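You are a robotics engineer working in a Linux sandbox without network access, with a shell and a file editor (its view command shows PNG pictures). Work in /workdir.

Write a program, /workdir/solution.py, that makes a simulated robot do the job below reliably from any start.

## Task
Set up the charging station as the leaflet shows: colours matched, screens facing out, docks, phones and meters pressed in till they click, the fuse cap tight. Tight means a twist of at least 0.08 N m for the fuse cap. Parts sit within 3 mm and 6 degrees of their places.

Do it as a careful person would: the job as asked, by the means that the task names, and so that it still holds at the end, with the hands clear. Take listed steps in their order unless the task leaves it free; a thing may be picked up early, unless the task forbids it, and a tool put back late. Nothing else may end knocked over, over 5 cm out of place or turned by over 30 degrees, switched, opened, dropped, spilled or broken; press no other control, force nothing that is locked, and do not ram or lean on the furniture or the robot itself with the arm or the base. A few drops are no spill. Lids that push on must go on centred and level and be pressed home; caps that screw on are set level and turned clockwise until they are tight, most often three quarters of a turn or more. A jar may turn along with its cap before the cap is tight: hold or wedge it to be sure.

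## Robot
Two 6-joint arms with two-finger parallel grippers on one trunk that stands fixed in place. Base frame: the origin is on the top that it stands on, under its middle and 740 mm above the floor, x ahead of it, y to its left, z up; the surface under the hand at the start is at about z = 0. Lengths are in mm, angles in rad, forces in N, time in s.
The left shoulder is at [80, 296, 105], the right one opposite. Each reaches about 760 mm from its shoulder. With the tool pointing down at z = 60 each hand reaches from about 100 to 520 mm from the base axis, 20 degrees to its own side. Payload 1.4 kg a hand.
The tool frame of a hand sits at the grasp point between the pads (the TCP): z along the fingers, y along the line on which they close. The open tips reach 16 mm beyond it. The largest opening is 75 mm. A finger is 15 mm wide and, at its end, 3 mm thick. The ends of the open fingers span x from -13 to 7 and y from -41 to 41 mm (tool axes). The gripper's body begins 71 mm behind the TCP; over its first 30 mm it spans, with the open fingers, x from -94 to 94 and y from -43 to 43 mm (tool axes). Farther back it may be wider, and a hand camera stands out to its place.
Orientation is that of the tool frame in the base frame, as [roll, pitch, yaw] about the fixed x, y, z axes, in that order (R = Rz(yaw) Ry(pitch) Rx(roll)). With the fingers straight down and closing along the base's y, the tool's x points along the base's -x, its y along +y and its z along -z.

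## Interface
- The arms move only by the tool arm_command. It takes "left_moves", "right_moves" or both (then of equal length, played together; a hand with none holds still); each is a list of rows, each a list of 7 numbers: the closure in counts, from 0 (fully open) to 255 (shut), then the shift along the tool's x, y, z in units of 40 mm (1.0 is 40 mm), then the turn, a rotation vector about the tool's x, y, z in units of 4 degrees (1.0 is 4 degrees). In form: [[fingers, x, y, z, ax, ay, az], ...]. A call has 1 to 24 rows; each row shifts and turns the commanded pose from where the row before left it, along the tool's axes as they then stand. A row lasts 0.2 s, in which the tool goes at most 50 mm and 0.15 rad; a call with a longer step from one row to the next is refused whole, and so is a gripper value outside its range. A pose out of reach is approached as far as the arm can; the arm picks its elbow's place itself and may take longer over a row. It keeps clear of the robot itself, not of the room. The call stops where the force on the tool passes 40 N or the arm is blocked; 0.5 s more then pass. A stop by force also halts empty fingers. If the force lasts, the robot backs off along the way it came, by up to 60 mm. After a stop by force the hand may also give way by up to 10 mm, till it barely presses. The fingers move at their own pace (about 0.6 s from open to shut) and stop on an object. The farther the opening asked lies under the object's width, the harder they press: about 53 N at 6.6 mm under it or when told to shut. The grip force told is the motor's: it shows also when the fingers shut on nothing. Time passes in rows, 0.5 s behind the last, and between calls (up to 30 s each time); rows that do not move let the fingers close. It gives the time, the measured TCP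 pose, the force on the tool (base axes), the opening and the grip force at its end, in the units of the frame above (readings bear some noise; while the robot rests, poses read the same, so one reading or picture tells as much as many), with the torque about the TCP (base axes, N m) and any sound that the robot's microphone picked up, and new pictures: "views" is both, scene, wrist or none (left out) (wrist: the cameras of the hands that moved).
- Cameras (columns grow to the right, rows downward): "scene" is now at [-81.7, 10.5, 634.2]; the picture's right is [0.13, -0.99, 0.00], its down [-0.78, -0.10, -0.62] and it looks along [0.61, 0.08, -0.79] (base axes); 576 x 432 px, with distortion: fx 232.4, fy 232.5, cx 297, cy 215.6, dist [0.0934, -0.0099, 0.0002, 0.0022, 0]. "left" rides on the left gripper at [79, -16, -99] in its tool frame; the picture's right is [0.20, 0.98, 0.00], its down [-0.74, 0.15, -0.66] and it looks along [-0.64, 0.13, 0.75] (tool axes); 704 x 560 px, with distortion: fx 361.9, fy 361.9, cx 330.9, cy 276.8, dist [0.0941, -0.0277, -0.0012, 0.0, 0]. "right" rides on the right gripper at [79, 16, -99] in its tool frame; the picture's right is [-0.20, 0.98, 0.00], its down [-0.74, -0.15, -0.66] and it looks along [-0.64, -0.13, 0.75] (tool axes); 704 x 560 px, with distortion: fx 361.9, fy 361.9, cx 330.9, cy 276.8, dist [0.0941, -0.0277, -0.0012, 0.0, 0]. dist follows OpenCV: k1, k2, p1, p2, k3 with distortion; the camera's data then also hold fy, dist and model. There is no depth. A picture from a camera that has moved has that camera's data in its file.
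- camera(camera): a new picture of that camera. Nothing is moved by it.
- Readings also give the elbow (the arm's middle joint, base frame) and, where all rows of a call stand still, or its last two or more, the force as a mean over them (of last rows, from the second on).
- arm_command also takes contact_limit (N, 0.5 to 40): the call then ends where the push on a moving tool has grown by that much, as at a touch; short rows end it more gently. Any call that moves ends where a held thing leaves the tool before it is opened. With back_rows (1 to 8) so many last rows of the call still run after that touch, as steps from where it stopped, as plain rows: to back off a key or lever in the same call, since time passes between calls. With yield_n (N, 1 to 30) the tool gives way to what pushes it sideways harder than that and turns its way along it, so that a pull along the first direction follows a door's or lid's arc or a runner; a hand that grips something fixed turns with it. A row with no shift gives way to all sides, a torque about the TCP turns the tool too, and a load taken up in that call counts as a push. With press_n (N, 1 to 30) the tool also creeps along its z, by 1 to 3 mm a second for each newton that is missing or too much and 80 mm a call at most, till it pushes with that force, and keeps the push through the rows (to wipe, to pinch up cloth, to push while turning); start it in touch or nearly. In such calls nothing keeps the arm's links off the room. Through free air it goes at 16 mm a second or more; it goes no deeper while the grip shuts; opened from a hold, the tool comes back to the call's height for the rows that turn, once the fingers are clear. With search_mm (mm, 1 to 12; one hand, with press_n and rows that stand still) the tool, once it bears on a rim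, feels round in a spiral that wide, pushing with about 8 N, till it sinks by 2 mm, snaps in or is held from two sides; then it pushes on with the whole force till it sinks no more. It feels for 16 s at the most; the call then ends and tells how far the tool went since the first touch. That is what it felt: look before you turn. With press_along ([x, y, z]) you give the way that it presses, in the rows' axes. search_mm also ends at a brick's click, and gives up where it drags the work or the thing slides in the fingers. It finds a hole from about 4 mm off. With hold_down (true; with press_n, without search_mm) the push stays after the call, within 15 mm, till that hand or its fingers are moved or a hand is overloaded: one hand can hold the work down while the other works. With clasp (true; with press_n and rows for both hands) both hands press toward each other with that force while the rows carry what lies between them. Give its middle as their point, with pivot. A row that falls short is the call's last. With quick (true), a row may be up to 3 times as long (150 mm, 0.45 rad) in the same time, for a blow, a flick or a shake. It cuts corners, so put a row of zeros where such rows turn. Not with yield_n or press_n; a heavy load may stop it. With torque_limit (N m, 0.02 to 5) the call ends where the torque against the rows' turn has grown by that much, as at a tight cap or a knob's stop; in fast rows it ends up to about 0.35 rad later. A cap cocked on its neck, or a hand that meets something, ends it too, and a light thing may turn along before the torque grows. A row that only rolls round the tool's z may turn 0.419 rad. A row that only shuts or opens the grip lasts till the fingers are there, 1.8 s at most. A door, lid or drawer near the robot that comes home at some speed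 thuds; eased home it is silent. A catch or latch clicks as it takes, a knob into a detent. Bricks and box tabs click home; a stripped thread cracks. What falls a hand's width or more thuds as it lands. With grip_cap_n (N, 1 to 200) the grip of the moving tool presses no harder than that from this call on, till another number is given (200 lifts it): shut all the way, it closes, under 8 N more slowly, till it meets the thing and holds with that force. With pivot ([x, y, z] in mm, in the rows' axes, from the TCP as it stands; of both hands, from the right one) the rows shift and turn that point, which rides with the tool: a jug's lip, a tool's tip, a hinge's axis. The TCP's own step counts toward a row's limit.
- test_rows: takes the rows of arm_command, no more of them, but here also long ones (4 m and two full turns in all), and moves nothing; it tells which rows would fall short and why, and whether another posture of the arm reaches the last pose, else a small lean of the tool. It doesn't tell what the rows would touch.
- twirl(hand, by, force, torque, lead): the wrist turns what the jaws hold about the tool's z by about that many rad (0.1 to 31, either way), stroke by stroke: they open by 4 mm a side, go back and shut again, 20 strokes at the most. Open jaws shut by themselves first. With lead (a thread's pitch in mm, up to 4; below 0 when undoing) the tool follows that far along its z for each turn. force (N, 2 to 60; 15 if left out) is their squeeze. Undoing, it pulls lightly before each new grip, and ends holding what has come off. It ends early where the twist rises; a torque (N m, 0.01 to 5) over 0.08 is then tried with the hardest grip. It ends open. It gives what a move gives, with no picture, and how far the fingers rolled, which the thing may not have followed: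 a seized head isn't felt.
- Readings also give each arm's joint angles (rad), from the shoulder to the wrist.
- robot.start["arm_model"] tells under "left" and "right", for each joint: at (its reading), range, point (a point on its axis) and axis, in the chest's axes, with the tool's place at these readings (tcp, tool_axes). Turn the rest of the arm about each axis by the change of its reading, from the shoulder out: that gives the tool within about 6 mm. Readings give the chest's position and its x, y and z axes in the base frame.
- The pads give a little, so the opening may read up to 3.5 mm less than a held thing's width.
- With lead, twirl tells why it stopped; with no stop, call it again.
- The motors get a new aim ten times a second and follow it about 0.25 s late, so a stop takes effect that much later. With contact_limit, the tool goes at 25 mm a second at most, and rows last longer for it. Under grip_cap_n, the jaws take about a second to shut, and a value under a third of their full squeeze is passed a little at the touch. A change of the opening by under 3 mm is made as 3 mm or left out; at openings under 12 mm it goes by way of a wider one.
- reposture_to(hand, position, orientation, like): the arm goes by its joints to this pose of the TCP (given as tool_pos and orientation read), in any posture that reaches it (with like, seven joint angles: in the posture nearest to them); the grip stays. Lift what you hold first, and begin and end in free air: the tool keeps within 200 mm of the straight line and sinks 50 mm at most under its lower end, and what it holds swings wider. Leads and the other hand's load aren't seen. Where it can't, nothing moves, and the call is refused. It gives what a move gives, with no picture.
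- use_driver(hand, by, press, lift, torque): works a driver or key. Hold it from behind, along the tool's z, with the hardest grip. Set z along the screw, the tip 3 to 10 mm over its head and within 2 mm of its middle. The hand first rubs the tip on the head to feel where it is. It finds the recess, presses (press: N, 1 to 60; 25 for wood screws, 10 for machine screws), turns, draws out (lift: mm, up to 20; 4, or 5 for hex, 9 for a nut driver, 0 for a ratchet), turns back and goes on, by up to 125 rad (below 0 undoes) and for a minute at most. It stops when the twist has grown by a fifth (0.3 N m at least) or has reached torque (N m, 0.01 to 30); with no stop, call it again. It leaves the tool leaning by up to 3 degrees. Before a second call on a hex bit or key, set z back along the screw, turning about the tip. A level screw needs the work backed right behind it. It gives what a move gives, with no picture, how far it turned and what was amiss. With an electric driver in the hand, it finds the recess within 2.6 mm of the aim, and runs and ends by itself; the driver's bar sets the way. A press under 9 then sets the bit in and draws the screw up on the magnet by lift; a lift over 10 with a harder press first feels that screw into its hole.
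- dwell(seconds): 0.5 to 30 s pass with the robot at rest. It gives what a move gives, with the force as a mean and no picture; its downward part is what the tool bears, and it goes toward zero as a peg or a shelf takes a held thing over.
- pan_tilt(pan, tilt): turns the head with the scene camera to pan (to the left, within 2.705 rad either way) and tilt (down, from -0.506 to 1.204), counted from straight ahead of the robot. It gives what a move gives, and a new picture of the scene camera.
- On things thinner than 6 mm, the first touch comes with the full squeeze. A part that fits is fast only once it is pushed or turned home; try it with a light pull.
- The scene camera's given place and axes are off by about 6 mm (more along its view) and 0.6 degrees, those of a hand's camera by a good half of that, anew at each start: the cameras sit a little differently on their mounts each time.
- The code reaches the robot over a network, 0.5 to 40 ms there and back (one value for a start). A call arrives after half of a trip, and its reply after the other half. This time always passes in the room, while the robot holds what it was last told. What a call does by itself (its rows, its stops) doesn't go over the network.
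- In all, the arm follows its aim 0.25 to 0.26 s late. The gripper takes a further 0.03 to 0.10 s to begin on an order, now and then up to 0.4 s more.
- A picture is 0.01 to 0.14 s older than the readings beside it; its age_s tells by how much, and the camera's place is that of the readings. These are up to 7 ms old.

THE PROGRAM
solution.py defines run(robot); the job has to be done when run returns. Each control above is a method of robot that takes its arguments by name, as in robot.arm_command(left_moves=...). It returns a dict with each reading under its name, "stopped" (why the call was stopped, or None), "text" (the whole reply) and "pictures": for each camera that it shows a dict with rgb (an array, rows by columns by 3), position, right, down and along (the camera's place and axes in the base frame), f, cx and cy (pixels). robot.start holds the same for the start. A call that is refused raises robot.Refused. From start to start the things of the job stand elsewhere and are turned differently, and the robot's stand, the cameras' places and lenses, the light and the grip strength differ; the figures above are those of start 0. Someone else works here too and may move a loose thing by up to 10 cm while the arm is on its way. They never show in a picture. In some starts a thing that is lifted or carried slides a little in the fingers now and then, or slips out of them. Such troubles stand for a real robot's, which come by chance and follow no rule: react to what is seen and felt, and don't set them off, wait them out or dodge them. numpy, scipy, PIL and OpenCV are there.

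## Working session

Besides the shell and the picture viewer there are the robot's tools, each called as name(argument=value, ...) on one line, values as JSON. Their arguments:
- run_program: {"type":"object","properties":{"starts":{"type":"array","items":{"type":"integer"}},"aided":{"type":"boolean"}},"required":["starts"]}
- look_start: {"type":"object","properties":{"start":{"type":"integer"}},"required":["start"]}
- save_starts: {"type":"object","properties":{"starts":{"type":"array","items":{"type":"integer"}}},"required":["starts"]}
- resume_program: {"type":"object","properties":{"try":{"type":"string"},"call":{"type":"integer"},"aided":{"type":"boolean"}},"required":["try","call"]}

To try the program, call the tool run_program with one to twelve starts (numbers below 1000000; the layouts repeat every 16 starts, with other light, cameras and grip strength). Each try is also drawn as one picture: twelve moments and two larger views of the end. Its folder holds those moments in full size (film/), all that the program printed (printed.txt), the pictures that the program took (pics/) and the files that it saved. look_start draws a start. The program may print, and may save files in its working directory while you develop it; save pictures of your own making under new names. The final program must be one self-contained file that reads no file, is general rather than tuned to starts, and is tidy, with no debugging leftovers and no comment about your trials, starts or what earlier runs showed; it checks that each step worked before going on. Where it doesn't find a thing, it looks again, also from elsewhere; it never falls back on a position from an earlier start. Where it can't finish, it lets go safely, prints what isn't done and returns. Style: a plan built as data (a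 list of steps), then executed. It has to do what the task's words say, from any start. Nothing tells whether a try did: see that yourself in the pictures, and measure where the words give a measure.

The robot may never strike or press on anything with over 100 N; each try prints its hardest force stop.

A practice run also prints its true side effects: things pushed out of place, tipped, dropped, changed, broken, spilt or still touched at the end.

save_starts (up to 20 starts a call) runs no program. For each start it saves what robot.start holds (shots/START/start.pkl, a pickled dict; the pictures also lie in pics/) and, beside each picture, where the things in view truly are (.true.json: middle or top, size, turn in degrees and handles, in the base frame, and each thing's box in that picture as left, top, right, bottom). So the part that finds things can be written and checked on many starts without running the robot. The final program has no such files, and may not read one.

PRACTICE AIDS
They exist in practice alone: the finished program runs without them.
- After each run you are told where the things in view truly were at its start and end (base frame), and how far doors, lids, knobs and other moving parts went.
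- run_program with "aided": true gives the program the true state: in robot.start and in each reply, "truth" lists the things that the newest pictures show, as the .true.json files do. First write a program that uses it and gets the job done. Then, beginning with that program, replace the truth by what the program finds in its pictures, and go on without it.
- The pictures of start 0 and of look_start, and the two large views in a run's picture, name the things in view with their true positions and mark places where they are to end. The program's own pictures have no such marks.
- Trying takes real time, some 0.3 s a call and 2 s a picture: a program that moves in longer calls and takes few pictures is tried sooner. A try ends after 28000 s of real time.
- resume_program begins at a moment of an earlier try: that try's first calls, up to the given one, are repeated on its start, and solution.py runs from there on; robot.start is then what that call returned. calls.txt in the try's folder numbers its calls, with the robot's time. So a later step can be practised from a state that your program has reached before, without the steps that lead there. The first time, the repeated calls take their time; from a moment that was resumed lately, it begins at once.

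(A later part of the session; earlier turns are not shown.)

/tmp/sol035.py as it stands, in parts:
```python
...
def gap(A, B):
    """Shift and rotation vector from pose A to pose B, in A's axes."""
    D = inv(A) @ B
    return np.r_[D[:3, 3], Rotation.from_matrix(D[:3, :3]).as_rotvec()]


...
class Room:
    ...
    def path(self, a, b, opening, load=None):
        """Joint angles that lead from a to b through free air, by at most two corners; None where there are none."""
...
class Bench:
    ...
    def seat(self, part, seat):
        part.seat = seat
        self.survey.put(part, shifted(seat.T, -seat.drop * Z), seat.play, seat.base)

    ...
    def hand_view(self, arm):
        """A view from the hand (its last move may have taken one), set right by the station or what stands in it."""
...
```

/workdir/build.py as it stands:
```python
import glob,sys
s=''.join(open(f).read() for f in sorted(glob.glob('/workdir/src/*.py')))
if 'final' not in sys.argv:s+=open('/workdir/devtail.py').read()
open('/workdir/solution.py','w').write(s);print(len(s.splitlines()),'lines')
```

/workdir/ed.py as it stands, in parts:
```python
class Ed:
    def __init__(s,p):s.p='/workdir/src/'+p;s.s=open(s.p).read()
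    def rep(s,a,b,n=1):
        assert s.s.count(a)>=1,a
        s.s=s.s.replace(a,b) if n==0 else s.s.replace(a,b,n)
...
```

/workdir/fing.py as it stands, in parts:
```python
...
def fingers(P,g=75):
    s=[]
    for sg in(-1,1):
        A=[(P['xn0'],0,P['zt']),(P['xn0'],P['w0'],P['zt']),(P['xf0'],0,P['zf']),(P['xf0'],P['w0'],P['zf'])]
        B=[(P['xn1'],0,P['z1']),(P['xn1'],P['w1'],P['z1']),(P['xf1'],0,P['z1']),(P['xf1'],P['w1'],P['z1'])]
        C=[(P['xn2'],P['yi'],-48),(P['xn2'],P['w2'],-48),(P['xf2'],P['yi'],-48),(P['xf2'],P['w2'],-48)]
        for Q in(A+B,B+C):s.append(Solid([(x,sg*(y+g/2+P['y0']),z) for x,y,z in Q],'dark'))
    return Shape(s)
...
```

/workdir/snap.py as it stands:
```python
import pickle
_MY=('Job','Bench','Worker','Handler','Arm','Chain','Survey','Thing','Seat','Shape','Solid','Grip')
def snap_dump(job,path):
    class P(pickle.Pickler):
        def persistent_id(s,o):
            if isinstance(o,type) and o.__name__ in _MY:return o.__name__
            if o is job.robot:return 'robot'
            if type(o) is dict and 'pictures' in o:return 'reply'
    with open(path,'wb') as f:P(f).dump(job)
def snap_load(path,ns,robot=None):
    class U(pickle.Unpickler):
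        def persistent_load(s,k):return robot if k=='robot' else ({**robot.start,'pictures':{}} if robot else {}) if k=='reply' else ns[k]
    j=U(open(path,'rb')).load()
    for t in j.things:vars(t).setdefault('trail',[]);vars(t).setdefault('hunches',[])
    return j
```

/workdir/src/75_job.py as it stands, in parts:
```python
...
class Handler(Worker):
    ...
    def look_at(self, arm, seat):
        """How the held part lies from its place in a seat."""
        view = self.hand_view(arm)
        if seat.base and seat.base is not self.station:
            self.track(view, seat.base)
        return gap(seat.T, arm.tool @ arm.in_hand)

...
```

```bash
cd /workdir && cat > /tmp/e.py <<'EOF'
import sys; sys.path.insert(0,'/workdir')
from ed import Ed
with Ed('75_job.py') as e:
    e.rep('''        """How the held part lies from its place in a seat."""
        view = self.hand_view(arm)
''','''        """How the held part lies from its place in a seat. Once it is down there, it cannot sink in the fingers."""
        in_hand, doubt, view = arm.in_hand, arm.hold_doubt, self.hand_view(arm)
        if gap(seat.T, arm.tool @ in_hand)[2] < seat.mouth + 1 and gap(in_hand, arm.in_hand)[2] < -1.2:
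            arm.in_hand, arm.hold_doubt = in_hand, doubt
''')
EOF
python /tmp/e.py && python build.py && awk 'length>120 {print FILENAME": "FNR}' src/*.py; sed -n 60,112p src/20_fit.py; cat src/50_survey.py | sed -n 8,110p
```

```text
2577 lines
        self.focus = np.array([picture["f"], picture.get("fy", picture["f"])], float)
        self.centre = np.array([picture["cx"], picture["cy"]], float)
        self.dist = np.array(picture.get("dist", np.zeros(5)), float)
        axes = np.array([picture["right"], picture["down"], picture["along"]], float).T
        self.T = self.read = pose(picture["position"], Rotation.from_matrix(axes).as_matrix())
        self.cov = np.zeros((6, 6))
        self.blinds = []
        rgb = np.asarray(picture["rgb"], np.float32)[..., :3]
        self.size = np.array(rgb.shape[1::-1])
        self.gains = self.balance(rgb) if gains is None else gains
        rgb = cv2.GaussianBlur(rgb, (0, 0), 0.6) * self.gains.astype(np.float32)
        self.image = rgb / np.float32(np.percentile(rgb[::6, ::6].mean(2), 85))

    @staticmethod
    def balance(rgb):
        """Gains that make the commonest bright colour grey, leaving out the bluish half of the picture."""
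        px = cv2.blur(rgb, (5, 5))[::6, ::6].reshape(-1, 3) + 1
        px = np.log(px[px.mean(1) > np.percentile(px.mean(1), 45)])
        tint = px - px.mean(1, keepdims=True)
        warmth = tint[:, 0] - tint[:, 2]
        cast = np.median(tint[warmth >= np.median(warmth)], 0)
        for width in (0.15, 0.1, 0.06):
            weight = np.exp(-(norm(tint - cast) / width) ** 2) + 1e-9
            cast = weight @ tint / weight.sum()
        return np.exp(-cast)

    def lens(self, Q):
        """Pixels of points given in the camera's frame."""
        depth = np.maximum(Q[..., 2], 1e-3)
        x, y = np.clip(Q[..., 0] / depth, -1.5, 1.5), np.clip(Q[..., 1] / depth, -1.5, 1.5)
        k1, k2, p1, p2, k3 = self.dist
        r2 = x * x + y * y
        far = np.minimum(r2, 2.6)
        g = 1 + far * (k1 + far * (k2 + far * k3))
        bent = np.stack([x * g + 2 * p1 * x * y + p2 * (r2 + 2 * x * x),
                         y * g + p1 * (r2 + 2 * y * y) + 2 * p2 * x * y], -1)
        return bent * self.focus + self.centre

    def project(self, P):
        return self.lens(apply(inv(self.T), P))

    def rays(self, uv):
        uv = np.atleast_2d(np.asarray(uv, float))
        Q = np.c_[(uv - self.centre) / self.focus, np.ones(len(uv))]
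        for _ in range(10):
            Q[:, :2] += 0.85 * (uv - self.lens(Q)) / self.focus
        return Q @ self.T[:3, :3].T

    def on_level(self, uv, z):
        ray = self.rays(uv)
        return self.T[:3, 3] + ray * ((z - self.T[2, 3]) / np.minimum(ray[:, 2], -1e-3))[:, None]

    def holds(self, uv, rim=3):
HEAD_DOUBT, HEAD_TURN = spread((5, 5, 9), 0.6), spread(1.0, 0.15)


class Survey:
    """A Kalman filter over the errors of both arms and of the head camera, and over the poses of all things."""

    def __init__(self, arms, things):
        self.arms, self.things, self.head = arms, things, np.zeros(6)
        self.cov = block_diag(*map(self.first_doubt, arms), HEAD_DOUBT, np.zeros((6 * len(things),) * 2))
        sizes = [ERROR_DOUBT.size] * len(arms) + [6] * (len(things) + 1)
        self.slot = {key: np.arange(end - size, end)
                     for key, size, end in zip([*arms, None, *things], sizes, np.cumsum(sizes))}
        self.last = {arm: arm.q for arm in arms}

    @staticmethod
    def first_doubt(arm):
        """The joints may be far off, but in such a way that the fingertips are not."""
        cov = np.diag(ERROR_DOUBT.ravel() ** 2)
        H = np.tile(arm.chain.jacobian(arm.q)[0, :3], 4) * arm.error_terms(arm.q, 0.0).ravel()
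        return cov - cov @ H.T @ np.linalg.solve(H @ cov @ H.T + np.diag([14, 14, 6]) ** 2, H @ cov)

    def put(self, thing, T, cov, on=None):
        """Starts afresh with a thing at T, give or take cov. It shares the doubt of what it stands on."""
        own, base = self.slot[thing], self.slot[on]
        A = carry_over(inv(on.T) @ T) if on else np.zeros((6, 6))
        shared = A @ self.cov[base]
        self.cov[own], self.cov[:, own] = shared, shared.T
        self.cov[np.ix_(own, own)] = shared[:, base] @ A.T + cov
        thing.T = T

    def save(self):
        return self.cov.copy(), [thing.T for thing in self.things]

    def restore(self, saved):
        """Takes back what has been put since saving."""
        self.cov = saved[0].copy()
        for thing, T in zip(self.things, saved[1]):
            thing.T = T

    def view(self, picture, arm=None):
        """A view from the head or an arm as it stands. The arm's local error fades with the way that it has gone."""
        view = View(picture, arm.gains if arm else None)
        view.arm = arm
        if arm:
            local, keep = self.slot[arm][-6:], (0.6 if arm.held else 0.93) * np.exp(-norm(arm.q - self.last[arm]) / 0.6)
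            self.cov[local] *= keep
            self.cov[:, local] *= keep
            self.cov[local, local] += (1 - keep ** 2) * ERROR_DOUBT[-1] ** 2
            arm.errors[-1] *= keep
            view.q, view.terms, self.last[arm] = arm.q, arm.error_terms(arm.q, arm.slack)[0], arm.q
        else:
            self.cov[np.ix_(self.slot[None], self.slot[None])] += HEAD_TURN
        self.locate(view)
        return view

    def locate(self, view):
        """Sets the view's pose, and how it moves with each of its errors."""
        arm = view.arm
        if not arm:
            view.T, view.slopes = view.read @ step(self.head), np.eye(6)
            return
        true = view.q + (view.terms * arm.errors).sum(0)
        tool = arm.chain.forward(true)[0][0]
        view.T = tool @ arm.mount
        J = block_diag(view.T[:3, :3].T, view.T[:3, :3].T) @ arm.chain.jacobian(true, arm.mount[:3, 3])[0]
        view.slopes = np.tile(J, 4) * view.terms.ravel()
        view.blinds = [(shape, tool @ T, grow) for shape, T, grow in arm.blinds()]

    def slopes(self, view, thing):
        """How the pose that a thing has in a view changes with the unknowns."""
        H = np.zeros((6, len(self.cov)))
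        H[:, self.slot[view.arm]] = -carry_over(inv(view.T) @ thing.T) @ view.slopes
        H[:, self.slot[thing]] = np.eye(6)
        return H

    def doubt(self, view, thing):
        H = self.slopes(view, thing)
        return H @ self.cov @ H.T

    def sway(self, thing, against):
        """The doubt in mm of a thing's place on the bench, measured from another."""
        H = np.c_[np.eye(6), -carry_over(inv(against.T) @ thing.T)][:2]
        both = np.r_[self.slot[thing], self.slot[against]]
        return np.sqrt(abs(np.trace(H @ self.cov[np.ix_(both, both)] @ H.T)))

    def learn(self, view, thing, fit):
        weight = np.linalg.solve(np.eye(6) + fit.info @ thing.roughness, fit.info)
        seen, done = inv(view.T) @ fit.T, np.zeros(len(self.cov))
        for _ in range(3):
            H = self.slopes(view, thing)
            gain = self.cov @ H.T @ np.linalg.solve(np.eye(6) + weight @ H @ self.cov @ H.T, weight)
            change = gain @ (gap(thing.T, view.T @ seen) + H @ done) - done
            done += change
            self.head = self.head + change[self.slot[None]]
            for arm in self.arms:
                arm.errors = arm.errors + change[self.slot[arm]].reshape(-1, 6)
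            for other in self.things:
                other.T = None if other.T is None else other.T @ step(change[self.slot[other]])
            self.locate(view)
        self.cov -= gain @ H @ self.cov
        self.cov = (self.cov + self.cov.T) / 2
```

```bash
cd /workdir && ls && python build.py && wc -l solution.py && ls exp.py 2>/dev/null; cat /tmp/ck.py | head -40
```

```text
__pycache__
an1.py
an2.py
an3.py
an4.py
an5.py
an6.py
ba0.pkl
ba0.py
ba1.pkl
ba1.py
ba2.pkl
ba2.py
big.py
bl.py
build.py
cal1.py
cal2.pkl
cal2.py
capcheck.py
coll.py
data.py
db1.py
dev.py
devtail.py
ed.py
exp_drop.py
final_v1.py
fing.py
g1.py
g2.py
id1.py
id2.py
kin.py
layouts.pkl
lg.sh
m1.pkl
m1.py
m2.py
mi.py
mi2.py
mksnap.py
mont.py
parts.py
pics
pk.py
plantest.py
plot.py
rp.py
rt1.py
rt2.py
rt3.py
runs
self2.pkl
selfc.py
selfc2.py
selfc3.py
shots
sl.py
slides.py
sm.py
snap.py
solution.py
src
src_019
src_020
src_025
src_027
src_031
src_034
st1.py
start0
t.pkl
t.py
t2.py
tb1.py
tb2.py
tb3.py
v
vis.py
xlib.py
2577 lines
2577 solution.py
import re,glob,os,collections
import numpy as np
R=collections.defaultdict(list)
for d in sorted(glob.glob('/workdir/runs/03[3-9]_*')):
    if os.path.exists(d+'/exp.py') or not os.path.exists(d+'/log.txt'):continue
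    part=None;snap=False;per=collections.defaultdict(list)
    for l in open(d+'/log.txt'):
        m=re.match(r'\s*([\d.]+) #(\d+) (.*)',l)
        if not m:continue
        x=m[3].strip()
        if x.startswith('ROUTE'):part=x[6:x.index('[')].split()[-1]
        if x.startswith('TEXT') and 'snap' in x:snap=True
        elif snap:
            snap=False;w=x.split()
            if w[0]=='press':
                z=float(re.search(r'\[(.*?)\]',x)[1].split()[2]);per[part].append('%s(%.0f)'%(w[1],z))
            else:per[part].append(w[0])
    print(os.path.basename(d),' | '.join(k[0]+': '+' '.join(v) for k,v in per.items()))
```

run_program(starts=[143,144,145,146,147,148,149,150,151,152,153,154], aided=true)

```text
start 143: the simulator could not run this start; take another

start 144: the program ran to its end; ended at 1043 s after 605 calls; force stops 0; side effects: none; picture: runs/036_start144/film.png
truly, at the start (base frame, mm): back rest middle [362.0, -293.0, 51.0], turned -93.0 degrees; back rest middle [406.0, -296.0, 51.0], turned -93.0 degrees; back rest middle [450.0, -298.0, 51.0], turned -93.0 degrees; back rest middle [493.0, -300.0, 51.0], turned -93.0 degrees; red dock middle [384.0, -199.0, 15.0], turned -26.0 degrees; red phone middle [417.0, 358.0, 70.0], turned -116.0 degrees; plug-in meter middle [265.0, 40.0, 41.0], turned -94.0 degrees; yellow dock middle [280.0, 263.0, 15.0], turned 63.0 degrees; yellow phone middle [511.0, 312.0, 70.0], turned -116.0 degrees; plug-in meter middle [261.0, -8.0, 41.0], turned -94.0 degrees; green dock middle [298.0, 149.0, 15.0], turned -87.0 degrees; green phone middle [371.0, 381.0, 70.0], turned -116.0 degrees; plug-in meter middle [258.0, -56.0, 41.0], turned -94.0 degrees; blue dock middle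 [200.0, 181.0, 14.0], turned 139.0 degrees; blue phone middle [464.0, 335.0, 70.0], turned -116.0 degrees; plug-in meter middle [254.0, -104.0, 41.0], turned -94.0 degrees
truly, at the end (base frame, mm): back rest middle [459.0, 160.0, 59.0], turned -90.0 degrees; back rest middle [460.0, 82.0, 59.0], turned -90.0 degrees; back rest middle [461.0, 4.0, 59.0], turned -90.0 degrees; back rest middle [461.0, -74.0, 59.0], turned -90.0 degrees; red dock middle [440.0, 160.0, 41.0], turned -91.0 degrees; red phone middle [450.0, 160.0, 110.0], turned -90.0 degrees; plug-in meter middle [384.0, 160.0, 57.0], turned -90.0 degrees; yellow dock middle [440.0, 82.0, 41.0], turned -90.0 degrees; yellow phone middle [450.0, 82.0, 110.0], turned -90.0 degrees; plug-in meter middle [384.0, 82.0, 57.0], turned -90.0 degrees; green dock middle [440.0, 4.0, 41.0], turned -90.0 degrees; green phone middle [450.0, 4.0, 110.0], turned -90.0 degrees; plug-in meter middle [384.0, -74.0, 57.0], turned -90.0 degrees; blue dock middle [440.0, -74.0, 41.0], turned -90.0 degrees; blue phone middle [450.0, -74.0, 110.0], turned -90.0 degrees; plug-in meter middle [384.0, 4.0, 57.0], turned -90.0 degrees
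the red dock: the fingers missed the red dock
done
clock 1043 calls 605 cpu 82

start 145: the program ran to its end; ended at 1063 s after 598 calls; force stops 0; side effects: none; picture: runs/036_start145/film.png
truly, at the start (base frame, mm): back rest middle [374.0, -277.0, 51.0], turned -103.0 degrees; back rest middle [417.0, -286.0, 51.0], turned -103.0 degrees; back rest middle [460.0, -296.0, 51.0], turned -103.0 degrees; back rest middle [503.0, -306.0, 51.0], turned -103.0 degrees; red dock middle [316.0, 146.0, 15.0], turned -64.0 degrees; red phone middle [418.0, 257.0, 70.0], turned -93.0 degrees; plug-in meter middle [290.0, -149.0, 41.0], turned -86.0 degrees; yellow dock middle [382.0, 362.0, 15.0], turned -93.0 degrees; yellow phone middle [522.0, 252.0, 70.0], turned -93.0 degrees; plug-in meter middle [293.0, -197.0, 41.0], turned -86.0 degrees; green dock middle [128.0, 36.0, 13.0], turned -55.0 degrees; green phone middle [366.0, 260.0, 70.0], turned -93.0 degrees; plug-in meter middle [296.0, -245.0, 41.0], turned -86.0 degrees; blue dock middle [210.0, 80.0, 15.0], turned -118.0 degrees; blue phone middle [470.0, 255.0, 70.0], turned -93.0 degrees; plug-in meter middle [299.0, -293.0, 41.0], turned -86.0 degrees
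truly, at the end (base frame, mm): back rest middle [460.0, 110.0, 59.0], turned -90.0 degrees; back rest middle [459.0, 32.0, 59.0], turned -90.0 degrees; back rest middle [461.0, -46.0, 59.0], turned -90.0 degrees; back rest middle [460.0, -124.0, 59.0], turned -90.0 degrees; red dock middle [440.0, 110.0, 41.0], turned -89.0 degrees; red phone middle [450.0, 110.0, 110.0], turned -89.0 degrees; plug-in meter middle [384.0, 110.0, 57.0], turned -89.0 degrees; yellow dock middle [440.0, 32.0, 41.0], turned -90.0 degrees; yellow phone middle [450.0, 32.0, 110.0], turned -90.0 degrees; plug-in meter middle [384.0, 32.0, 57.0], turned -90.0 degrees; green dock middle [440.0, -46.0, 41.0], turned -90.0 degrees; green phone middle [450.0, -46.0, 110.0], turned -90.0 degrees; plug-in meter middle [384.0, -46.0, 57.0], turned -90.0 degrees; blue dock middle [440.0, -124.0, 41.0], turned -90.0 degrees; blue phone middle [450.0, -124.0, 110.0], turned -90.0 degrees; plug-in meter middle [384.0, -124.0, 57.0], turned -90.0 degrees
done
clock 1063 calls 598 cpu 79

start 146: the program ran to its end; ended at 1122 s after 659 calls; force stops 0; side effects: none; picture: runs/036_start146/film.png
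truly, at the start (base frame, mm): back rest middle [341.0, -222.0, 51.0], turned -105.0 degrees; back rest middle [384.0, -233.0, 51.0], turned -105.0 degrees; back rest middle [426.0, -244.0, 51.0], turned -105.0 degrees; back rest middle [469.0, -255.0, 51.0], turned -105.0 degrees; red dock middle [275.0, -136.0, 15.0], turned -139.0 degrees; red phone middle [432.0, 392.0, 70.0], turned -78.0 degrees; plug-in meter middle [167.0, -33.0, 41.0], turned -77.0 degrees; yellow dock middle [317.0, 302.0, 15.0], turned -75.0 degrees; yellow phone middle [533.0, 414.0, 70.0], turned -78.0 degrees; plug-in meter middle [178.0, -80.0, 41.0], turned -77.0 degrees; green dock middle [159.0, 158.0, 15.0], turned -7.0 degrees; green phone middle [381.0, 381.0, 70.0], turned -78.0 degrees; plug-in meter middle [189.0, -126.0, 41.0], turned -77.0 degrees; blue dock middle [99.0, 143.0, 13.0], turned 158.0 degrees; blue phone middle [482.0, 403.0, 70.0], turned -78.0 degrees; plug-in meter middle [200.0, -173.0, 41.0], turned -77.0 degrees
truly, at the end (base frame, mm): back rest middle [411.0, -24.0, 59.0], turned -90.0 degrees; red dock middle [390.0, 210.0, 41.0], turned -89.0 degrees; red phone middle [400.0, 210.0, 110.0], turned -89.0 degrees; plug-in meter middle [334.0, -24.0, 57.0], turned -90.0 degrees; yellow dock middle [390.0, 132.0, 41.0], turned -90.0 degrees; yellow phone middle [400.0, 132.0, 110.0], turned -90.0 degrees; plug-in meter middle [334.0, 210.0, 57.0], turned -90.0 degrees; green dock middle [390.0, 54.0, 41.0], turned -90.0 degrees; green phone middle [400.0, 54.0, 110.0], turned -90.0 degrees; plug-in meter middle [334.0, 132.0, 57.0], turned -90.0 degrees; blue dock middle [390.0, -24.0, 41.0], turned -90.0 degrees; blue phone middle [400.0, -24.0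, 110.0], turned -90.0 degrees; plug-in meter middle [334.0, 54.0, 57.0], turned -90.0 degrees; fuse cap middle [390.0, -88.0, 50.0], turned 46.0 degrees; meter holder middle [189.0, -126.0, 11.0], turned -76.0 degrees; back rest holder middle [405.0, -239.0, 14.0], turned -105.0 degrees
done
clock 1122 calls 659 cpu 85

start 147: the program ran to its end; ended at 1065 s after 633 calls; force stops 1, the hardest at 40 N; side effects: none; picture: runs/036_start147/film.png
truly, at the start (base frame, mm): back rest middle [375.0, -260.0, 51.0], turned -91.0 degrees; back rest middle [419.0, -261.0, 51.0], turned -91.0 degrees; back rest middle [463.0, -262.0, 51.0], turned -91.0 degrees; back rest middle [507.0, -262.0, 51.0], turned -91.0 degrees; red dock middle [200.0, 158.0, 14.0], turned -149.0 degrees; red phone middle [322.0, 382.0, 70.0], turned -73.0 degrees; plug-in meter middle [282.0, 2.0, 41.0], turned -81.0 degrees; yellow dock middle [212.0, 5.0, 15.0], turned 89.0 degrees; yellow phone middle [422.0, 414.0, 70.0], turned -73.0 degrees; plug-in meter middle [290.0, -45.0, 41.0], turned -81.0 degrees; green dock middle [511.0, 110.0, 15.0], turned 2.0 degrees; green phone middle [273.0, 367.0, 70.0], turned -73.0 degrees; plug-in meter middle [298.0, -93.0, 41.0], turned -81.0 degrees; blue dock middle [296.0, 140.0, 15.0], turned 0.0 degrees; blue phone middle [372.0, 398.0, 70.0], turned -73.0 degrees; plug-in meter middle [306.0, -140.0, 41.0], turned -81.0 degrees
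truly, at the end (base frame, mm): back rest middle [460.0, 210.0, 59.0], turned -90.0 degrees; back rest middle [460.0, 132.0, 59.0], turned -90.0 degrees; back rest middle [460.0, 54.0, 59.0], turned -90.0 degrees; back rest middle [460.0, -24.0, 59.0], turned -90.0 degrees; red dock middle [440.0, 210.0, 41.0], turned -90.0 degrees; red phone middle [450.0, 210.0, 110.0], turned -90.0 degrees; plug-in meter middle [384.0, 210.0, 57.0], turned -90.0 degrees; yellow dock middle [440.0, 132.0, 41.0], turned -89.0 degrees; yellow phone middle [450.0, 132.0, 110.0], turned -90.0 degrees; plug-in meter middle [384.0, 132.0, 57.0], turned -90.0 degrees; green dock middle [440.0, 54.0, 41.0], turned -90.0 degrees; green phone middle [450.0, 54.0, 110.0], turned -90.0 degrees; plug-in meter middle [384.0, 54.0, 57.0], turned -90.0 degrees; blue dock middle [440.0, -24.0, 41.0], turned -89.0 degrees; blue phone middle [450.0, -24.0, 110.0], turned -89.0 degrees; plug-in meter middle [384.0, -24.0, 57.0], turned -90.0 degrees
done
clock 1065 calls 633 cpu 76

start 148: the program ran to its end; ended at 1061 s after 591 calls; force stops 0; side effects: none; picture: runs/036_start148/film.png
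truly, at the start (base frame, mm): back rest middle [422.0, -168.0, 51.0], turned -119.0 degrees; back rest middle [461.0, -189.0, 51.0], turned -119.0 degrees; back rest middle [499.0, -211.0, 51.0], turned -119.0 degrees; back rest middle [538.0, -232.0, 51.0], turned -119.0 degrees; fuse middle [283.0, -199.0, 24.0], turned -88.0 degrees; red dock middle [248.0, 97.0, 15.0], turned 163.0 degrees; red phone middle [382.0, 363.0, 70.0], turned -83.0 degrees; plug-in meter middle [277.0, -7.0, 41.0], turned -88.0 degrees; yellow dock middle [618.0, 392.0, 13.0], turned -37.0 degrees; yellow phone middle [485.0, 377.0, 70.0], turned -83.0 degrees; plug-in meter middle [278.0, -55.0, 41.0], turned -88.0 degrees; green phone middle [331.0, 357.0, 70.0], turned -83.0 degrees; plug-in meter middle [280.0, -103.0, 41.0], turned -88.0 degrees; blue dock middle [346.0, -21.0, 15.0], turned 77.0 degrees; blue phone middle [434.0, 370.0, 70.0], turned -83.0 degrees; plug-in meter middle [282.0, -151.0, 41.0], turned -88.0 degrees
truly, at the end (base frame, mm): back rest middle [460.0, 182.0, 59.0], turned -90.0 degrees; back rest middle [460.0, 260.0, 59.0], turned -90.0 degrees; back rest middle [460.0, 104.0, 59.0], turned -90.0 degrees; back rest middle [460.0, 26.0, 59.0], turned -90.0 degrees; red dock middle [440.0, 260.0, 41.0], turned -90.0 degrees; red phone middle [450.0, 260.0, 110.0], turned -90.0 degrees; plug-in meter middle [384.0, 260.0, 57.0], turned -90.0 degrees; yellow dock middle [440.0, 182.0, 41.0], turned -90.0 degrees; yellow phone middle [450.0, 182.0, 110.0], turned -90.0 degrees; plug-in meter middle [384.0, 182.0, 57.0], turned -90.0 degrees; green dock middle [440.0, 104.0, 41.0], turned -91.0 degrees; green phone middle [450.0, 104.0, 110.0],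 turned -90.0 degrees; plug-in meter middle [384.0, 104.0, 57.0], turned -90.0 degrees; blue dock middle [440.0, 26.0, 41.0], turned -90.0 degrees; blue phone middle [450.0, 26.0, 110.0], turned -90.0 degrees; plug-in meter middle [384.0, 26.0, 57.0], turned -89.0 degrees
done
clock 1061 calls 591 cpu 76

start 149: the program ran to its end; ended at 1060 s after 599 calls; force stops 0; side effects: none; picture: runs/036_start149/film.png
truly, at the start (base frame, mm): back rest middle [419.0, -289.0, 51.0], turned -88.0 degrees; back rest middle [463.0, -288.0, 51.0], turned -88.0 degrees; back rest middle [507.0, -286.0, 51.0], turned -88.0 degrees; back rest middle [551.0, -285.0, 51.0], turned -88.0 degrees; red dock middle [157.0, 0.0, 13.0], turned 86.0 degrees; red phone middle [425.0, 303.0, 70.0], turned -90.0 degrees; plug-in meter middle [319.0, -106.0, 41.0], turned -112.0 degrees; yellow dock middle [121.0, 197.0, 13.0], turned 54.0 degrees; yellow phone middle [533.0, 302.0, 70.0], turned -90.0 degrees; plug-in meter middle [301.0, -150.0, 41.0], turned -112.0 degrees; green dock middle [312.0, 180.0, 15.0], turned -134.0 degrees; green phone middle [378.0, 303.0, 70.0], turned -90.0 degrees; plug-in meter middle [282.0, -195.0, 41.0], turned -112.0 degrees; blue dock middle [243.0, 160.0, 15.0], turned -82.0 degrees; blue phone middle [482.0, 302.0, 70.0], turned -90.0 degrees; plug-in meter middle [264.0, -239.0, 41.0], turned -112.0 degrees
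truly, at the end (base frame, mm): back rest middle [460.0, 160.0, 59.0], turned -90.0 degrees; back rest middle [460.0, 82.0, 59.0], turned -90.0 degrees; back rest middle [460.0, 4.0, 59.0], turned -90.0 degrees; back rest middle [460.0, -74.0, 59.0], turned -90.0 degrees; red dock middle [440.0, 160.0, 41.0], turned -90.0 degrees; red phone middle [450.0, 160.0, 110.0], turned -90.0 degrees; plug-in meter middle [384.0, 160.0, 57.0], turned -90.0 degrees; yellow dock middle [440.0, 82.0, 41.0], turned -89.0 degrees; yellow phone middle [450.0, 82.0, 110.0], turned -89.0 degrees; plug-in meter middle [384.0, 82.0, 57.0], turned -91.0 degrees; green dock middle [440.0, 4.0, 41.0], turned -90.0 degrees; green phone middle [450.0, 4.0, 110.0], turned -90.0 degrees; plug-in meter middle [384.0, 4.0, 57.0], turned -90.0 degrees; blue dock middle [440.0, -74.0, 41.0], turned -89.0 degrees; blue phone middle [450.0, -74.0, 110.0], turned -89.0 degrees; plug-in meter middle [384.0, -74.0, 57.0], turned -90.0 degrees
the green dock: the green dock slipped out of the hand
LOST green dock [372. 120.  78.] #342
done
clock 1060 calls 599 cpu 81

start 150: the program ran to its end; ended at 1030 s after 594 calls; force stops 0; side effects: none; picture: runs/036_start150/film.png
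truly, at the start (base frame, mm): back rest middle [361.0, -229.0, 51.0], turned -76.0 degrees; back rest middle [403.0, -218.0, 51.0], turned -76.0 degrees; back rest middle [446.0, -208.0, 51.0], turned -76.0 degrees; back rest middle [489.0, -198.0, 51.0], turned -76.0 degrees; red dock middle [158.0, 90.0, 13.0], turned -114.0 degrees; red phone middle [337.0, 341.0, 70.0], turned -74.0 degrees; plug-in meter middle [261.0, 0.0, 41.0], turned -95.0 degrees; yellow dock middle [302.0, 131.0, 15.0], turned 38.0 degrees; yellow phone middle [438.0, 370.0, 70.0], turned -73.0 degrees; plug-in meter middle [257.0, -48.0, 41.0], turned -95.0 degrees; green dock middle [236.0, 166.0, 15.0], turned 109.0 degrees; green phone middle [288.0, 325.0, 70.0], turned -74.0 degrees; plug-in meter middle [252.0, -96.0, 41.0], turned -95.0 degrees; blue dock middle [204.0, 244.0, 15.0], turned 126.0 degrees; blue phone middle [387.0, 356.0, 70.0], turned -75.0 degrees; plug-in meter middle [248.0, -144.0, 41.0], turned -95.0 degrees
truly, at the end (base frame, mm): back rest middle [460.0, 210.0, 59.0], turned -90.0 degrees; back rest middle [460.0, 132.0, 59.0], turned -90.0 degrees; back rest middle [461.0, 54.0, 59.0], turned -90.0 degrees; back rest middle [460.0, -24.0, 59.0], turned -90.0 degrees; red dock middle [440.0, 210.0, 41.0], turned -89.0 degrees; red phone middle [450.0, 210.0, 110.0], turned -89.0 degrees; plug-in meter middle [384.0, 210.0, 57.0], turned -91.0 degrees; yellow dock middle [440.0, 132.0, 41.0], turned -90.0 degrees; yellow phone middle [450.0, 132.0, 110.0], turned -90.0 degrees; plug-in meter middle [384.0, 132.0, 57.0], turned -90.0 degrees; green dock middle [440.0, 54.0, 41.0], turned -90.0 degrees; green phone middle [450.0, 54.0, 110.0], turned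 -89.0 degrees; plug-in meter middle [384.0, 54.0, 57.0], turned -91.0 degrees; blue dock middle [440.0, -24.0, 41.0], turned -89.0 degrees; blue phone middle [450.0, -24.0, 110.0], turned -89.0 degrees; plug-in meter middle [384.0, -24.0, 57.0], turned -89.0 degrees
done
clock 1030 calls 594 cpu 75

start 151: the program ran to its end; ended at 1140 s after 652 calls; force stops 0; side effects: none; picture: runs/036_start151/film.png
truly, at the start (base frame, mm): back rest middle [374.0, -179.0, 51.0], turned -60.0 degrees; back rest middle [413.0, -158.0, 51.0], turned -60.0 degrees; back rest middle [451.0, -136.0, 51.0], turned -60.0 degrees; back rest middle [489.0, -114.0, 51.0], turned -60.0 degrees; red dock middle [345.0, 387.0, 15.0], turned -166.0 degrees; red phone middle [415.0, 499.0, 70.0], turned -86.0 degrees; plug-in meter middle [223.0, 112.0, 41.0], turned -77.0 degrees; yellow dock middle [269.0, 304.0, 15.0], turned -172.0 degrees; yellow phone middle [518.0, 507.0, 70.0], turned -86.0 degrees; plug-in meter middle [234.0, 66.0, 41.0], turned -77.0 degrees; green dock middle [300.0, 191.0, 15.0], turned 137.0 degrees; green phone middle [363.0, 495.0, 70.0], turned -86.0 degrees; plug-in meter middle [245.0, 19.0, 41.0], turned -77.0 degrees; blue dock middle [327.0, 74.0, 15.0], turned 93.0 degrees; blue phone middle [466.0, 503.0, 70.0], turned -86.0 degrees; plug-in meter middle [257.0, -28.0, 41.0], turned -77.0 degrees
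truly, at the end (base frame, mm): back rest middle [461.0, 310.0, 59.0], turned -90.0 degrees; back rest middle [460.0, 232.0, 59.0], turned -90.0 degrees; back rest middle [461.0, 154.0, 59.0], turned -90.0 degrees; back rest middle [460.0, 76.0, 59.0], turned -90.0 degrees; red dock middle [440.0, 310.0, 41.0], turned -90.0 degrees; red phone middle [450.0, 310.0, 110.0], turned -90.0 degrees; plug-in meter middle [384.0, 310.0, 57.0], turned -90.0 degrees; yellow dock middle [440.0, 232.0, 41.0], turned -90.0 degrees; yellow phone middle [450.0, 232.0, 110.0], turned -90.0 degrees; plug-in meter middle [384.0, 154.0, 57.0], turned -90.0 degrees; green dock middle [440.0, 154.0, 41.0], turned -90.0 degrees; green phone middle [450.0, 154.0, 110.0], turned -90.0 degrees; plug-in meter middle [384.0, 232.0, 57.0], turned -90.0 degrees; blue dock middle [440.0, 76.0, 41.0], turned -90.0 degrees; blue phone middle [450.0, 76.0, 110.0], turned -90.0 degrees; plug-in meter middle [384.0, 76.0, 57.0], turned -90.0 degrees
the blue dock: the blue dock has moved
done
clock 1140 calls 652 cpu 76

start 152: the program ran to its end; ended at 1091 s after 646 calls; force stops 0; side effects: none; picture: runs/036_start152/film.png
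truly, at the start (base frame, mm): back rest middle [354.0, -257.0, 51.0], turned -94.0 degrees; back rest middle [398.0, -260.0, 51.0], turned -94.0 degrees; back rest middle [441.0, -263.0, 51.0], turned -94.0 degrees; back rest middle [485.0, -266.0, 51.0], turned -94.0 degrees; red dock middle [486.0, -163.0, 15.0], turned -179.0 degrees; red phone middle [392.0, 394.0, 70.0], turned -63.0 degrees; plug-in meter middle [216.0, -46.0, 41.0], turned -69.0 degrees; yellow dock middle [245.0, 152.0, 15.0], turned 177.0 degrees; yellow phone middle [484.0, 442.0, 70.0], turned -63.0 degrees; plug-in meter middle [233.0, -91.0, 41.0], turned -69.0 degrees; green dock middle [266.0, 298.0, 15.0], turned 103.0 degrees; green phone middle [345.0, 371.0, 70.0], turned -63.0 degrees; plug-in meter middle [250.0, -135.0, 41.0], turned -69.0 degrees; blue dock middle [230.0, 367.0, 15.0], turned 177.0 degrees; blue phone middle [438.0, 418.0, 70.0], turned -63.0 degrees; plug-in meter middle [268.0, -180.0, 41.0], turned -69.0 degrees
truly, at the end (base frame, mm): back rest middle [409.0, 210.0, 59.0], turned -91.0 degrees; back rest middle [409.0, 132.0, 59.0], turned -90.0 degrees; back rest middle [409.0, 54.0, 59.0], turned -90.0 degrees; back rest middle [410.0, -24.0, 59.0], turned -90.0 degrees; red dock middle [390.0, 210.0, 41.0], turned -90.0 degrees; red phone middle [400.0, 210.0, 110.0], turned -90.0 degrees; plug-in meter middle [334.0, 210.0, 57.0], turned -89.0 degrees; yellow dock middle [390.0, 132.0, 41.0], turned -90.0 degrees; yellow phone middle [400.0, 132.0, 110.0], turned -90.0 degrees; plug-in meter middle [334.0, 132.0, 57.0], turned -89.0 degrees; green dock middle [390.0, 54.0, 41.0], turned -90.0 degrees; green phone middle [400.0, 54.0, 110.0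], turned -90.0 degrees; plug-in meter middle [334.0, -24.0, 57.0], turned -89.0 degrees; blue dock middle [390.0, -24.0, 41.0], turned -90.0 degrees; blue phone middle [400.0, -24.0, 110.0], turned -90.0 degrees; plug-in meter middle [334.0, 54.0, 57.0], turned -89.0 degrees
done
clock 1091 calls 646 cpu 80

start 153: the program ran to its end; ended at 963 s after 563 calls; force stops 0; side effects: none; picture: runs/036_start153/film.png
truly, at the start (base frame, mm): back rest middle [421.0, -314.0, 50.0], turned -88.0 degrees; back rest middle [468.0, -312.0, 51.0], turned -88.0 degrees; back rest middle [512.0, -310.0, 51.0], turned -88.0 degrees; back rest middle [556.0, -309.0, 51.0], turned -88.0 degrees; red dock middle [368.0, 201.0, 15.0], turned -136.0 degrees; red phone middle [377.0, 307.0, 70.0], turned -75.0 degrees; plug-in meter middle [236.0, -129.0, 41.0], turned -74.0 degrees; yellow dock middle [264.0, 167.0, 15.0], turned 27.0 degrees; yellow phone middle [477.0, 334.0, 70.0], turned -75.0 degrees; plug-in meter middle [248.0, -175.0, 41.0], turned -74.0 degrees; green dock middle [89.0, 77.0, 13.0], turned 109.0 degrees; green phone middle [331.0, 295.0, 70.0], turned -75.0 degrees; plug-in meter middle [261.0, -221.0, 41.0], turned -74.0 degrees; blue dock middle [308.0, 42.0, 15.0], turned 159.0 degrees; blue phone middle [427.0, 320.0, 70.0], turned -75.0 degrees; plug-in meter middle [274.0, -268.0, 41.0], turned -74.0 degrees
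truly, at the end (base frame, mm): back rest middle [460.0, -46.0, 59.0], turned -90.0 degrees; back rest middle [459.0, 110.0, 59.0], turned -90.0 degrees; back rest middle [460.0, 32.0, 59.0], turned -90.0 degrees; back rest middle [460.0, -124.0, 59.0], turned -90.0 degrees; red dock middle [440.0, 110.0, 41.0], turned -90.0 degrees; red phone middle [450.0, 110.0, 110.0], turned -90.0 degrees; plug-in meter middle [384.0, 110.0, 57.0], turned -90.0 degrees; yellow dock middle [440.0, 32.0, 41.0], turned -90.0 degrees; yellow phone middle [450.0, 32.0, 110.0], turned -90.0 degrees; plug-in meter middle [384.0, 32.0, 57.0], turned -90.0 degrees; green dock middle [440.0, -46.0, 41.0], turned -90.0 degrees; green phone middle [450.0, -46.0, 110.0], turned -90.0 degrees; plug-in meter middle [384.0, -124.0, 57.0], turned -90.0 degrees; blue dock middle [440.0, -124.0, 41.0], turned -90.0 degrees; blue phone middle [450.0, -124.0, 110.0], turned -91.0 degrees; plug-in meter middle [384.0, -46.0, 57.0], turned -90.0 degrees
done
clock 963 calls 563 cpu 74

start 154: the program ran to its end; ended at 1198 s after 716 calls; force stops 0; side effects: none; picture: runs/036_start154/film.png
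truly, at the start (base frame, mm): back rest middle [459.0, -368.0, 51.0], turned -58.0 degrees; back rest middle [496.0, -345.0, 51.0], turned -58.0 degrees; back rest middle [534.0, -321.0, 51.0], turned -58.0 degrees; back rest middle [571.0, -298.0, 51.0], turned -58.0 degrees; fuse middle [341.0, -269.0, 24.0], turned -63.0 degrees; red dock middle [264.0, 41.0, 15.0], turned -91.0 degrees; red phone middle [332.0, 294.0, 70.0], turned -98.0 degrees; plug-in meter middle [255.0, -98.0, 41.0], turned -63.0 degrees; yellow dock middle [324.0, 40.0, 15.0], turned -9.0 degrees; yellow phone middle [436.0, 279.0, 70.0], turned -98.0 degrees; plug-in meter middle [276.0, -141.0, 41.0], turned -63.0 degrees; green dock middle [216.0, -357.0, 15.0], turned -101.0 degrees; green phone middle [276.0, 302.0, 70.0], turned -98.0 degrees; plug-in meter middle [298.0, -184.0, 41.0], turned -63.0 degrees; blue dock middle [281.0, 175.0, 15.0], turned -120.0 degrees; blue phone middle [384.0, 287.0, 70.0], turned -98.0 degrees
truly, at the end (base frame, mm): back rest middle [461.0, 32.0, 59.0], turned -90.0 degrees; back rest middle [460.0, -46.0, 59.0], turned -91.0 degrees; back rest middle [459.0, -124.0, 59.0], turned -90.0 degrees; red dock middle [440.0, 110.0, 41.0], turned -90.0 degrees; red phone middle [450.0, 110.0, 110.0], turned -90.0 degrees; plug-in meter middle [384.0, -124.0, 57.0], turned -90.0 degrees; yellow dock middle [440.0, 32.0, 41.0], turned -90.0 degrees; yellow phone middle [450.0, 32.0, 110.0], turned -90.0 degrees; plug-in meter middle [384.0, -46.0, 57.0], turned -90.0 degrees; green dock middle [440.0, -46.0, 41.0], turned -89.0 degrees; green phone middle [450.0, -46.0, 110.0], turned -90.0 degrees; plug-in meter middle [384.0, 32.0, 57.0],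 turned -90.0 degrees; blue dock middle [440.0, -124.0, 41.0], turned -90.0 degrees; blue phone middle [450.0, -124.0, 110.0], turned -91.0 degrees; plug-in meter middle [384.0, 110.0, 57.0], turned -90.0 degrees; fuse cap middle [440.0, -188.0, 50.0], turned 30.0 degrees
the green phone: the fingers missed the green phone
the green phone: no grip was found for the green phone
the blue phone: no grip was found for the blue phone
the yellow phone did not go into its seat; trying another way
the yellow phone: the yellow phone slipped out of the hand
LOST yellow phone [452. 279.  48.] #528
done
clock 1198 calls 716 cpu 92
```

```bash
cd /workdir && python /tmp/ck.py | grep ^036 | cut -c1-260; grep -n "TROUBLE\|TEXT.*stop\|LOST" runs/036_start154/log.txt | cut -c1-220 | head -30; echo; grep -n "TROUBLE\|TEXT.*stop\|LOST" runs/036_start147/log.txt | cut -c1-220 | head
```

```text
036_start144 d: 18(-1) 14(-4) 26(-1) 22(-10) | p: wiggle wiggle 10(-1) 6(-0) | m: 22(-7) 14(-2) 26(-12) 14(-4)
036_start145 d: 22(-9) 18(-7) 14(-3) 18(-7) | p: 10(-2) 10(-2) wiggle 10(-2) | m: 18(-5) 14(-4) 14(-3) 18(-8)
036_start146 d: 26(-10) 22(-10) 22(-9) 18(-7) | p: 10(-1) 10(-1) 6(-1) 14(-5) | m: 22(-8) 10(-3) 22(-8) 18(-4)
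036_start147 d: 18(-7) 22(-11) 22(-10) 26(-12) | p: 14(-3) 10(-2) 14(-4) 14(-4) | m: 14(-3) 18(-8) 14(-4) 18(-6)
036_start148 d: 22(-8) 10(-1) 22(-9) 18(-6) | p: 10(-0) 10(0) 10(-1) 14(-1) | m: 22(-7) 10(-1) 22(-8) 10(-2)
036_start149 d: 22(-10) 14(-6) wiggle 22(-11) | p: 10(-1) 10(-0) 10(-3) 10(-1) | m: 22(-9) 14(-3) 14(-5) 10(-3)
036_start150 d: 22(-10) 18(-6) 26(-12) 22(-11) | p: 14(-4) 6(-1) 10(-3) 10(-3) | m: 14(-3) 14(-4) 26(-12) 10(-2)
036_start151 d: 22(-9) 14(-2) 18(-8) 14(-4) | p: 6(-0) 10(-1) 10(-2) 10(-2) | m: 10(-2) 10(-2) 22(-9) 22(-10)
036_start152 d: 18(-7) 14(-3) 14(-3) 18(-4) | p: 10(-1) 10(-1) 10(-2) 10(-2) | m: 18(-7) 18(-6) 18(-5) 14(-2)
036_start153 d: 18(-7) 14(-5) 22(-10) 14(-7) | p: 10(-3) 10(-1) 10(-3) 14(-4) | m: 10(-4) 10(-3) 14(-4) 14(-4)
036_start154 d: 26(-10) 14(-3) 18(-6) 22(-10) | p: 10(-2) 14(-2) 6(-0) 10(-3) | m: 18(-7) 10(-3) 10(-2) 22(-9)
156: 245.9 #119    TEXT arm_command stopped in row 17 (right hand): the torque grew by the amount asked; the commanded pose is now the measured one ['stopped in row 17 (right hand): the torque grew by the amount asked; t
164: 255.7 #125    TEXT arm_command stopped in row 5 (right hand): the torque grew by the amount asked; the commanded pose is now the measured one ['stopped in row 5 (right hand): the torque grew by the amount asked; the
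663: 708.7 #398 TROUBLE the green phone: the fingers missed the green phone
672: 713.5 #401 TROUBLE the green phone: no grip was found for the green phone
673: 713.5 #401 TROUBLE the green phone: no grip was found for the green phone
744: 751.6 #424 TROUBLE the blue phone: no grip was found for the blue phone
745: 751.6 #424 TROUBLE the blue phone: no grip was found for the blue phone
746: 751.6 #424 TROUBLE the blue phone: no grip was found for the blue phone
985: 863.1 #505 TROUBLE the yellow phone did not go into its seat; trying another way
1034: 895.2 #527    TEXT arm_command stopped in row 6 (left hand): the held thing left the tool; the commanded pose is now the measured one ['stopped in row 6 (left hand): the held thing left the tool; the commanded pose
1035: 895.2 #527 TROUBLE the yellow phone: the yellow phone slipped out of the hand
1037: 896.4 #528 LOST yellow phone [451.6  279.05  48.37]
1502:1197.5 #716 TROUBLE done
1503:1197.5 #716 TROUBLE clock 1198 calls 716 cpu 92

159: 243.7 #122    TEXT arm_command stopped in row 20 (right hand): the torque grew by the amount asked; the commanded pose is now the measured one ['stopped in row 20 (right hand): the torque grew by the amount asked; t
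167: 253.6 #128    TEXT arm_command stopped in row 4 (right hand): the torque grew by the amount asked; the commanded pose is now the measured one ['stopped in row 4 (right hand): the torque grew by the amount asked; the
410: 466.6 #260    TEXT arm_command stopped in row 5 (right hand): the force on the tool passed its limit at 40 N (the readings are from after the stop); the commanded pose is now the measured one ['stopped in row 5 (rig
1138:1064.9 #633 TROUBLE done
1139:1064.9 #633 TROUBLE clock 1065 calls 633 cpu 76
```

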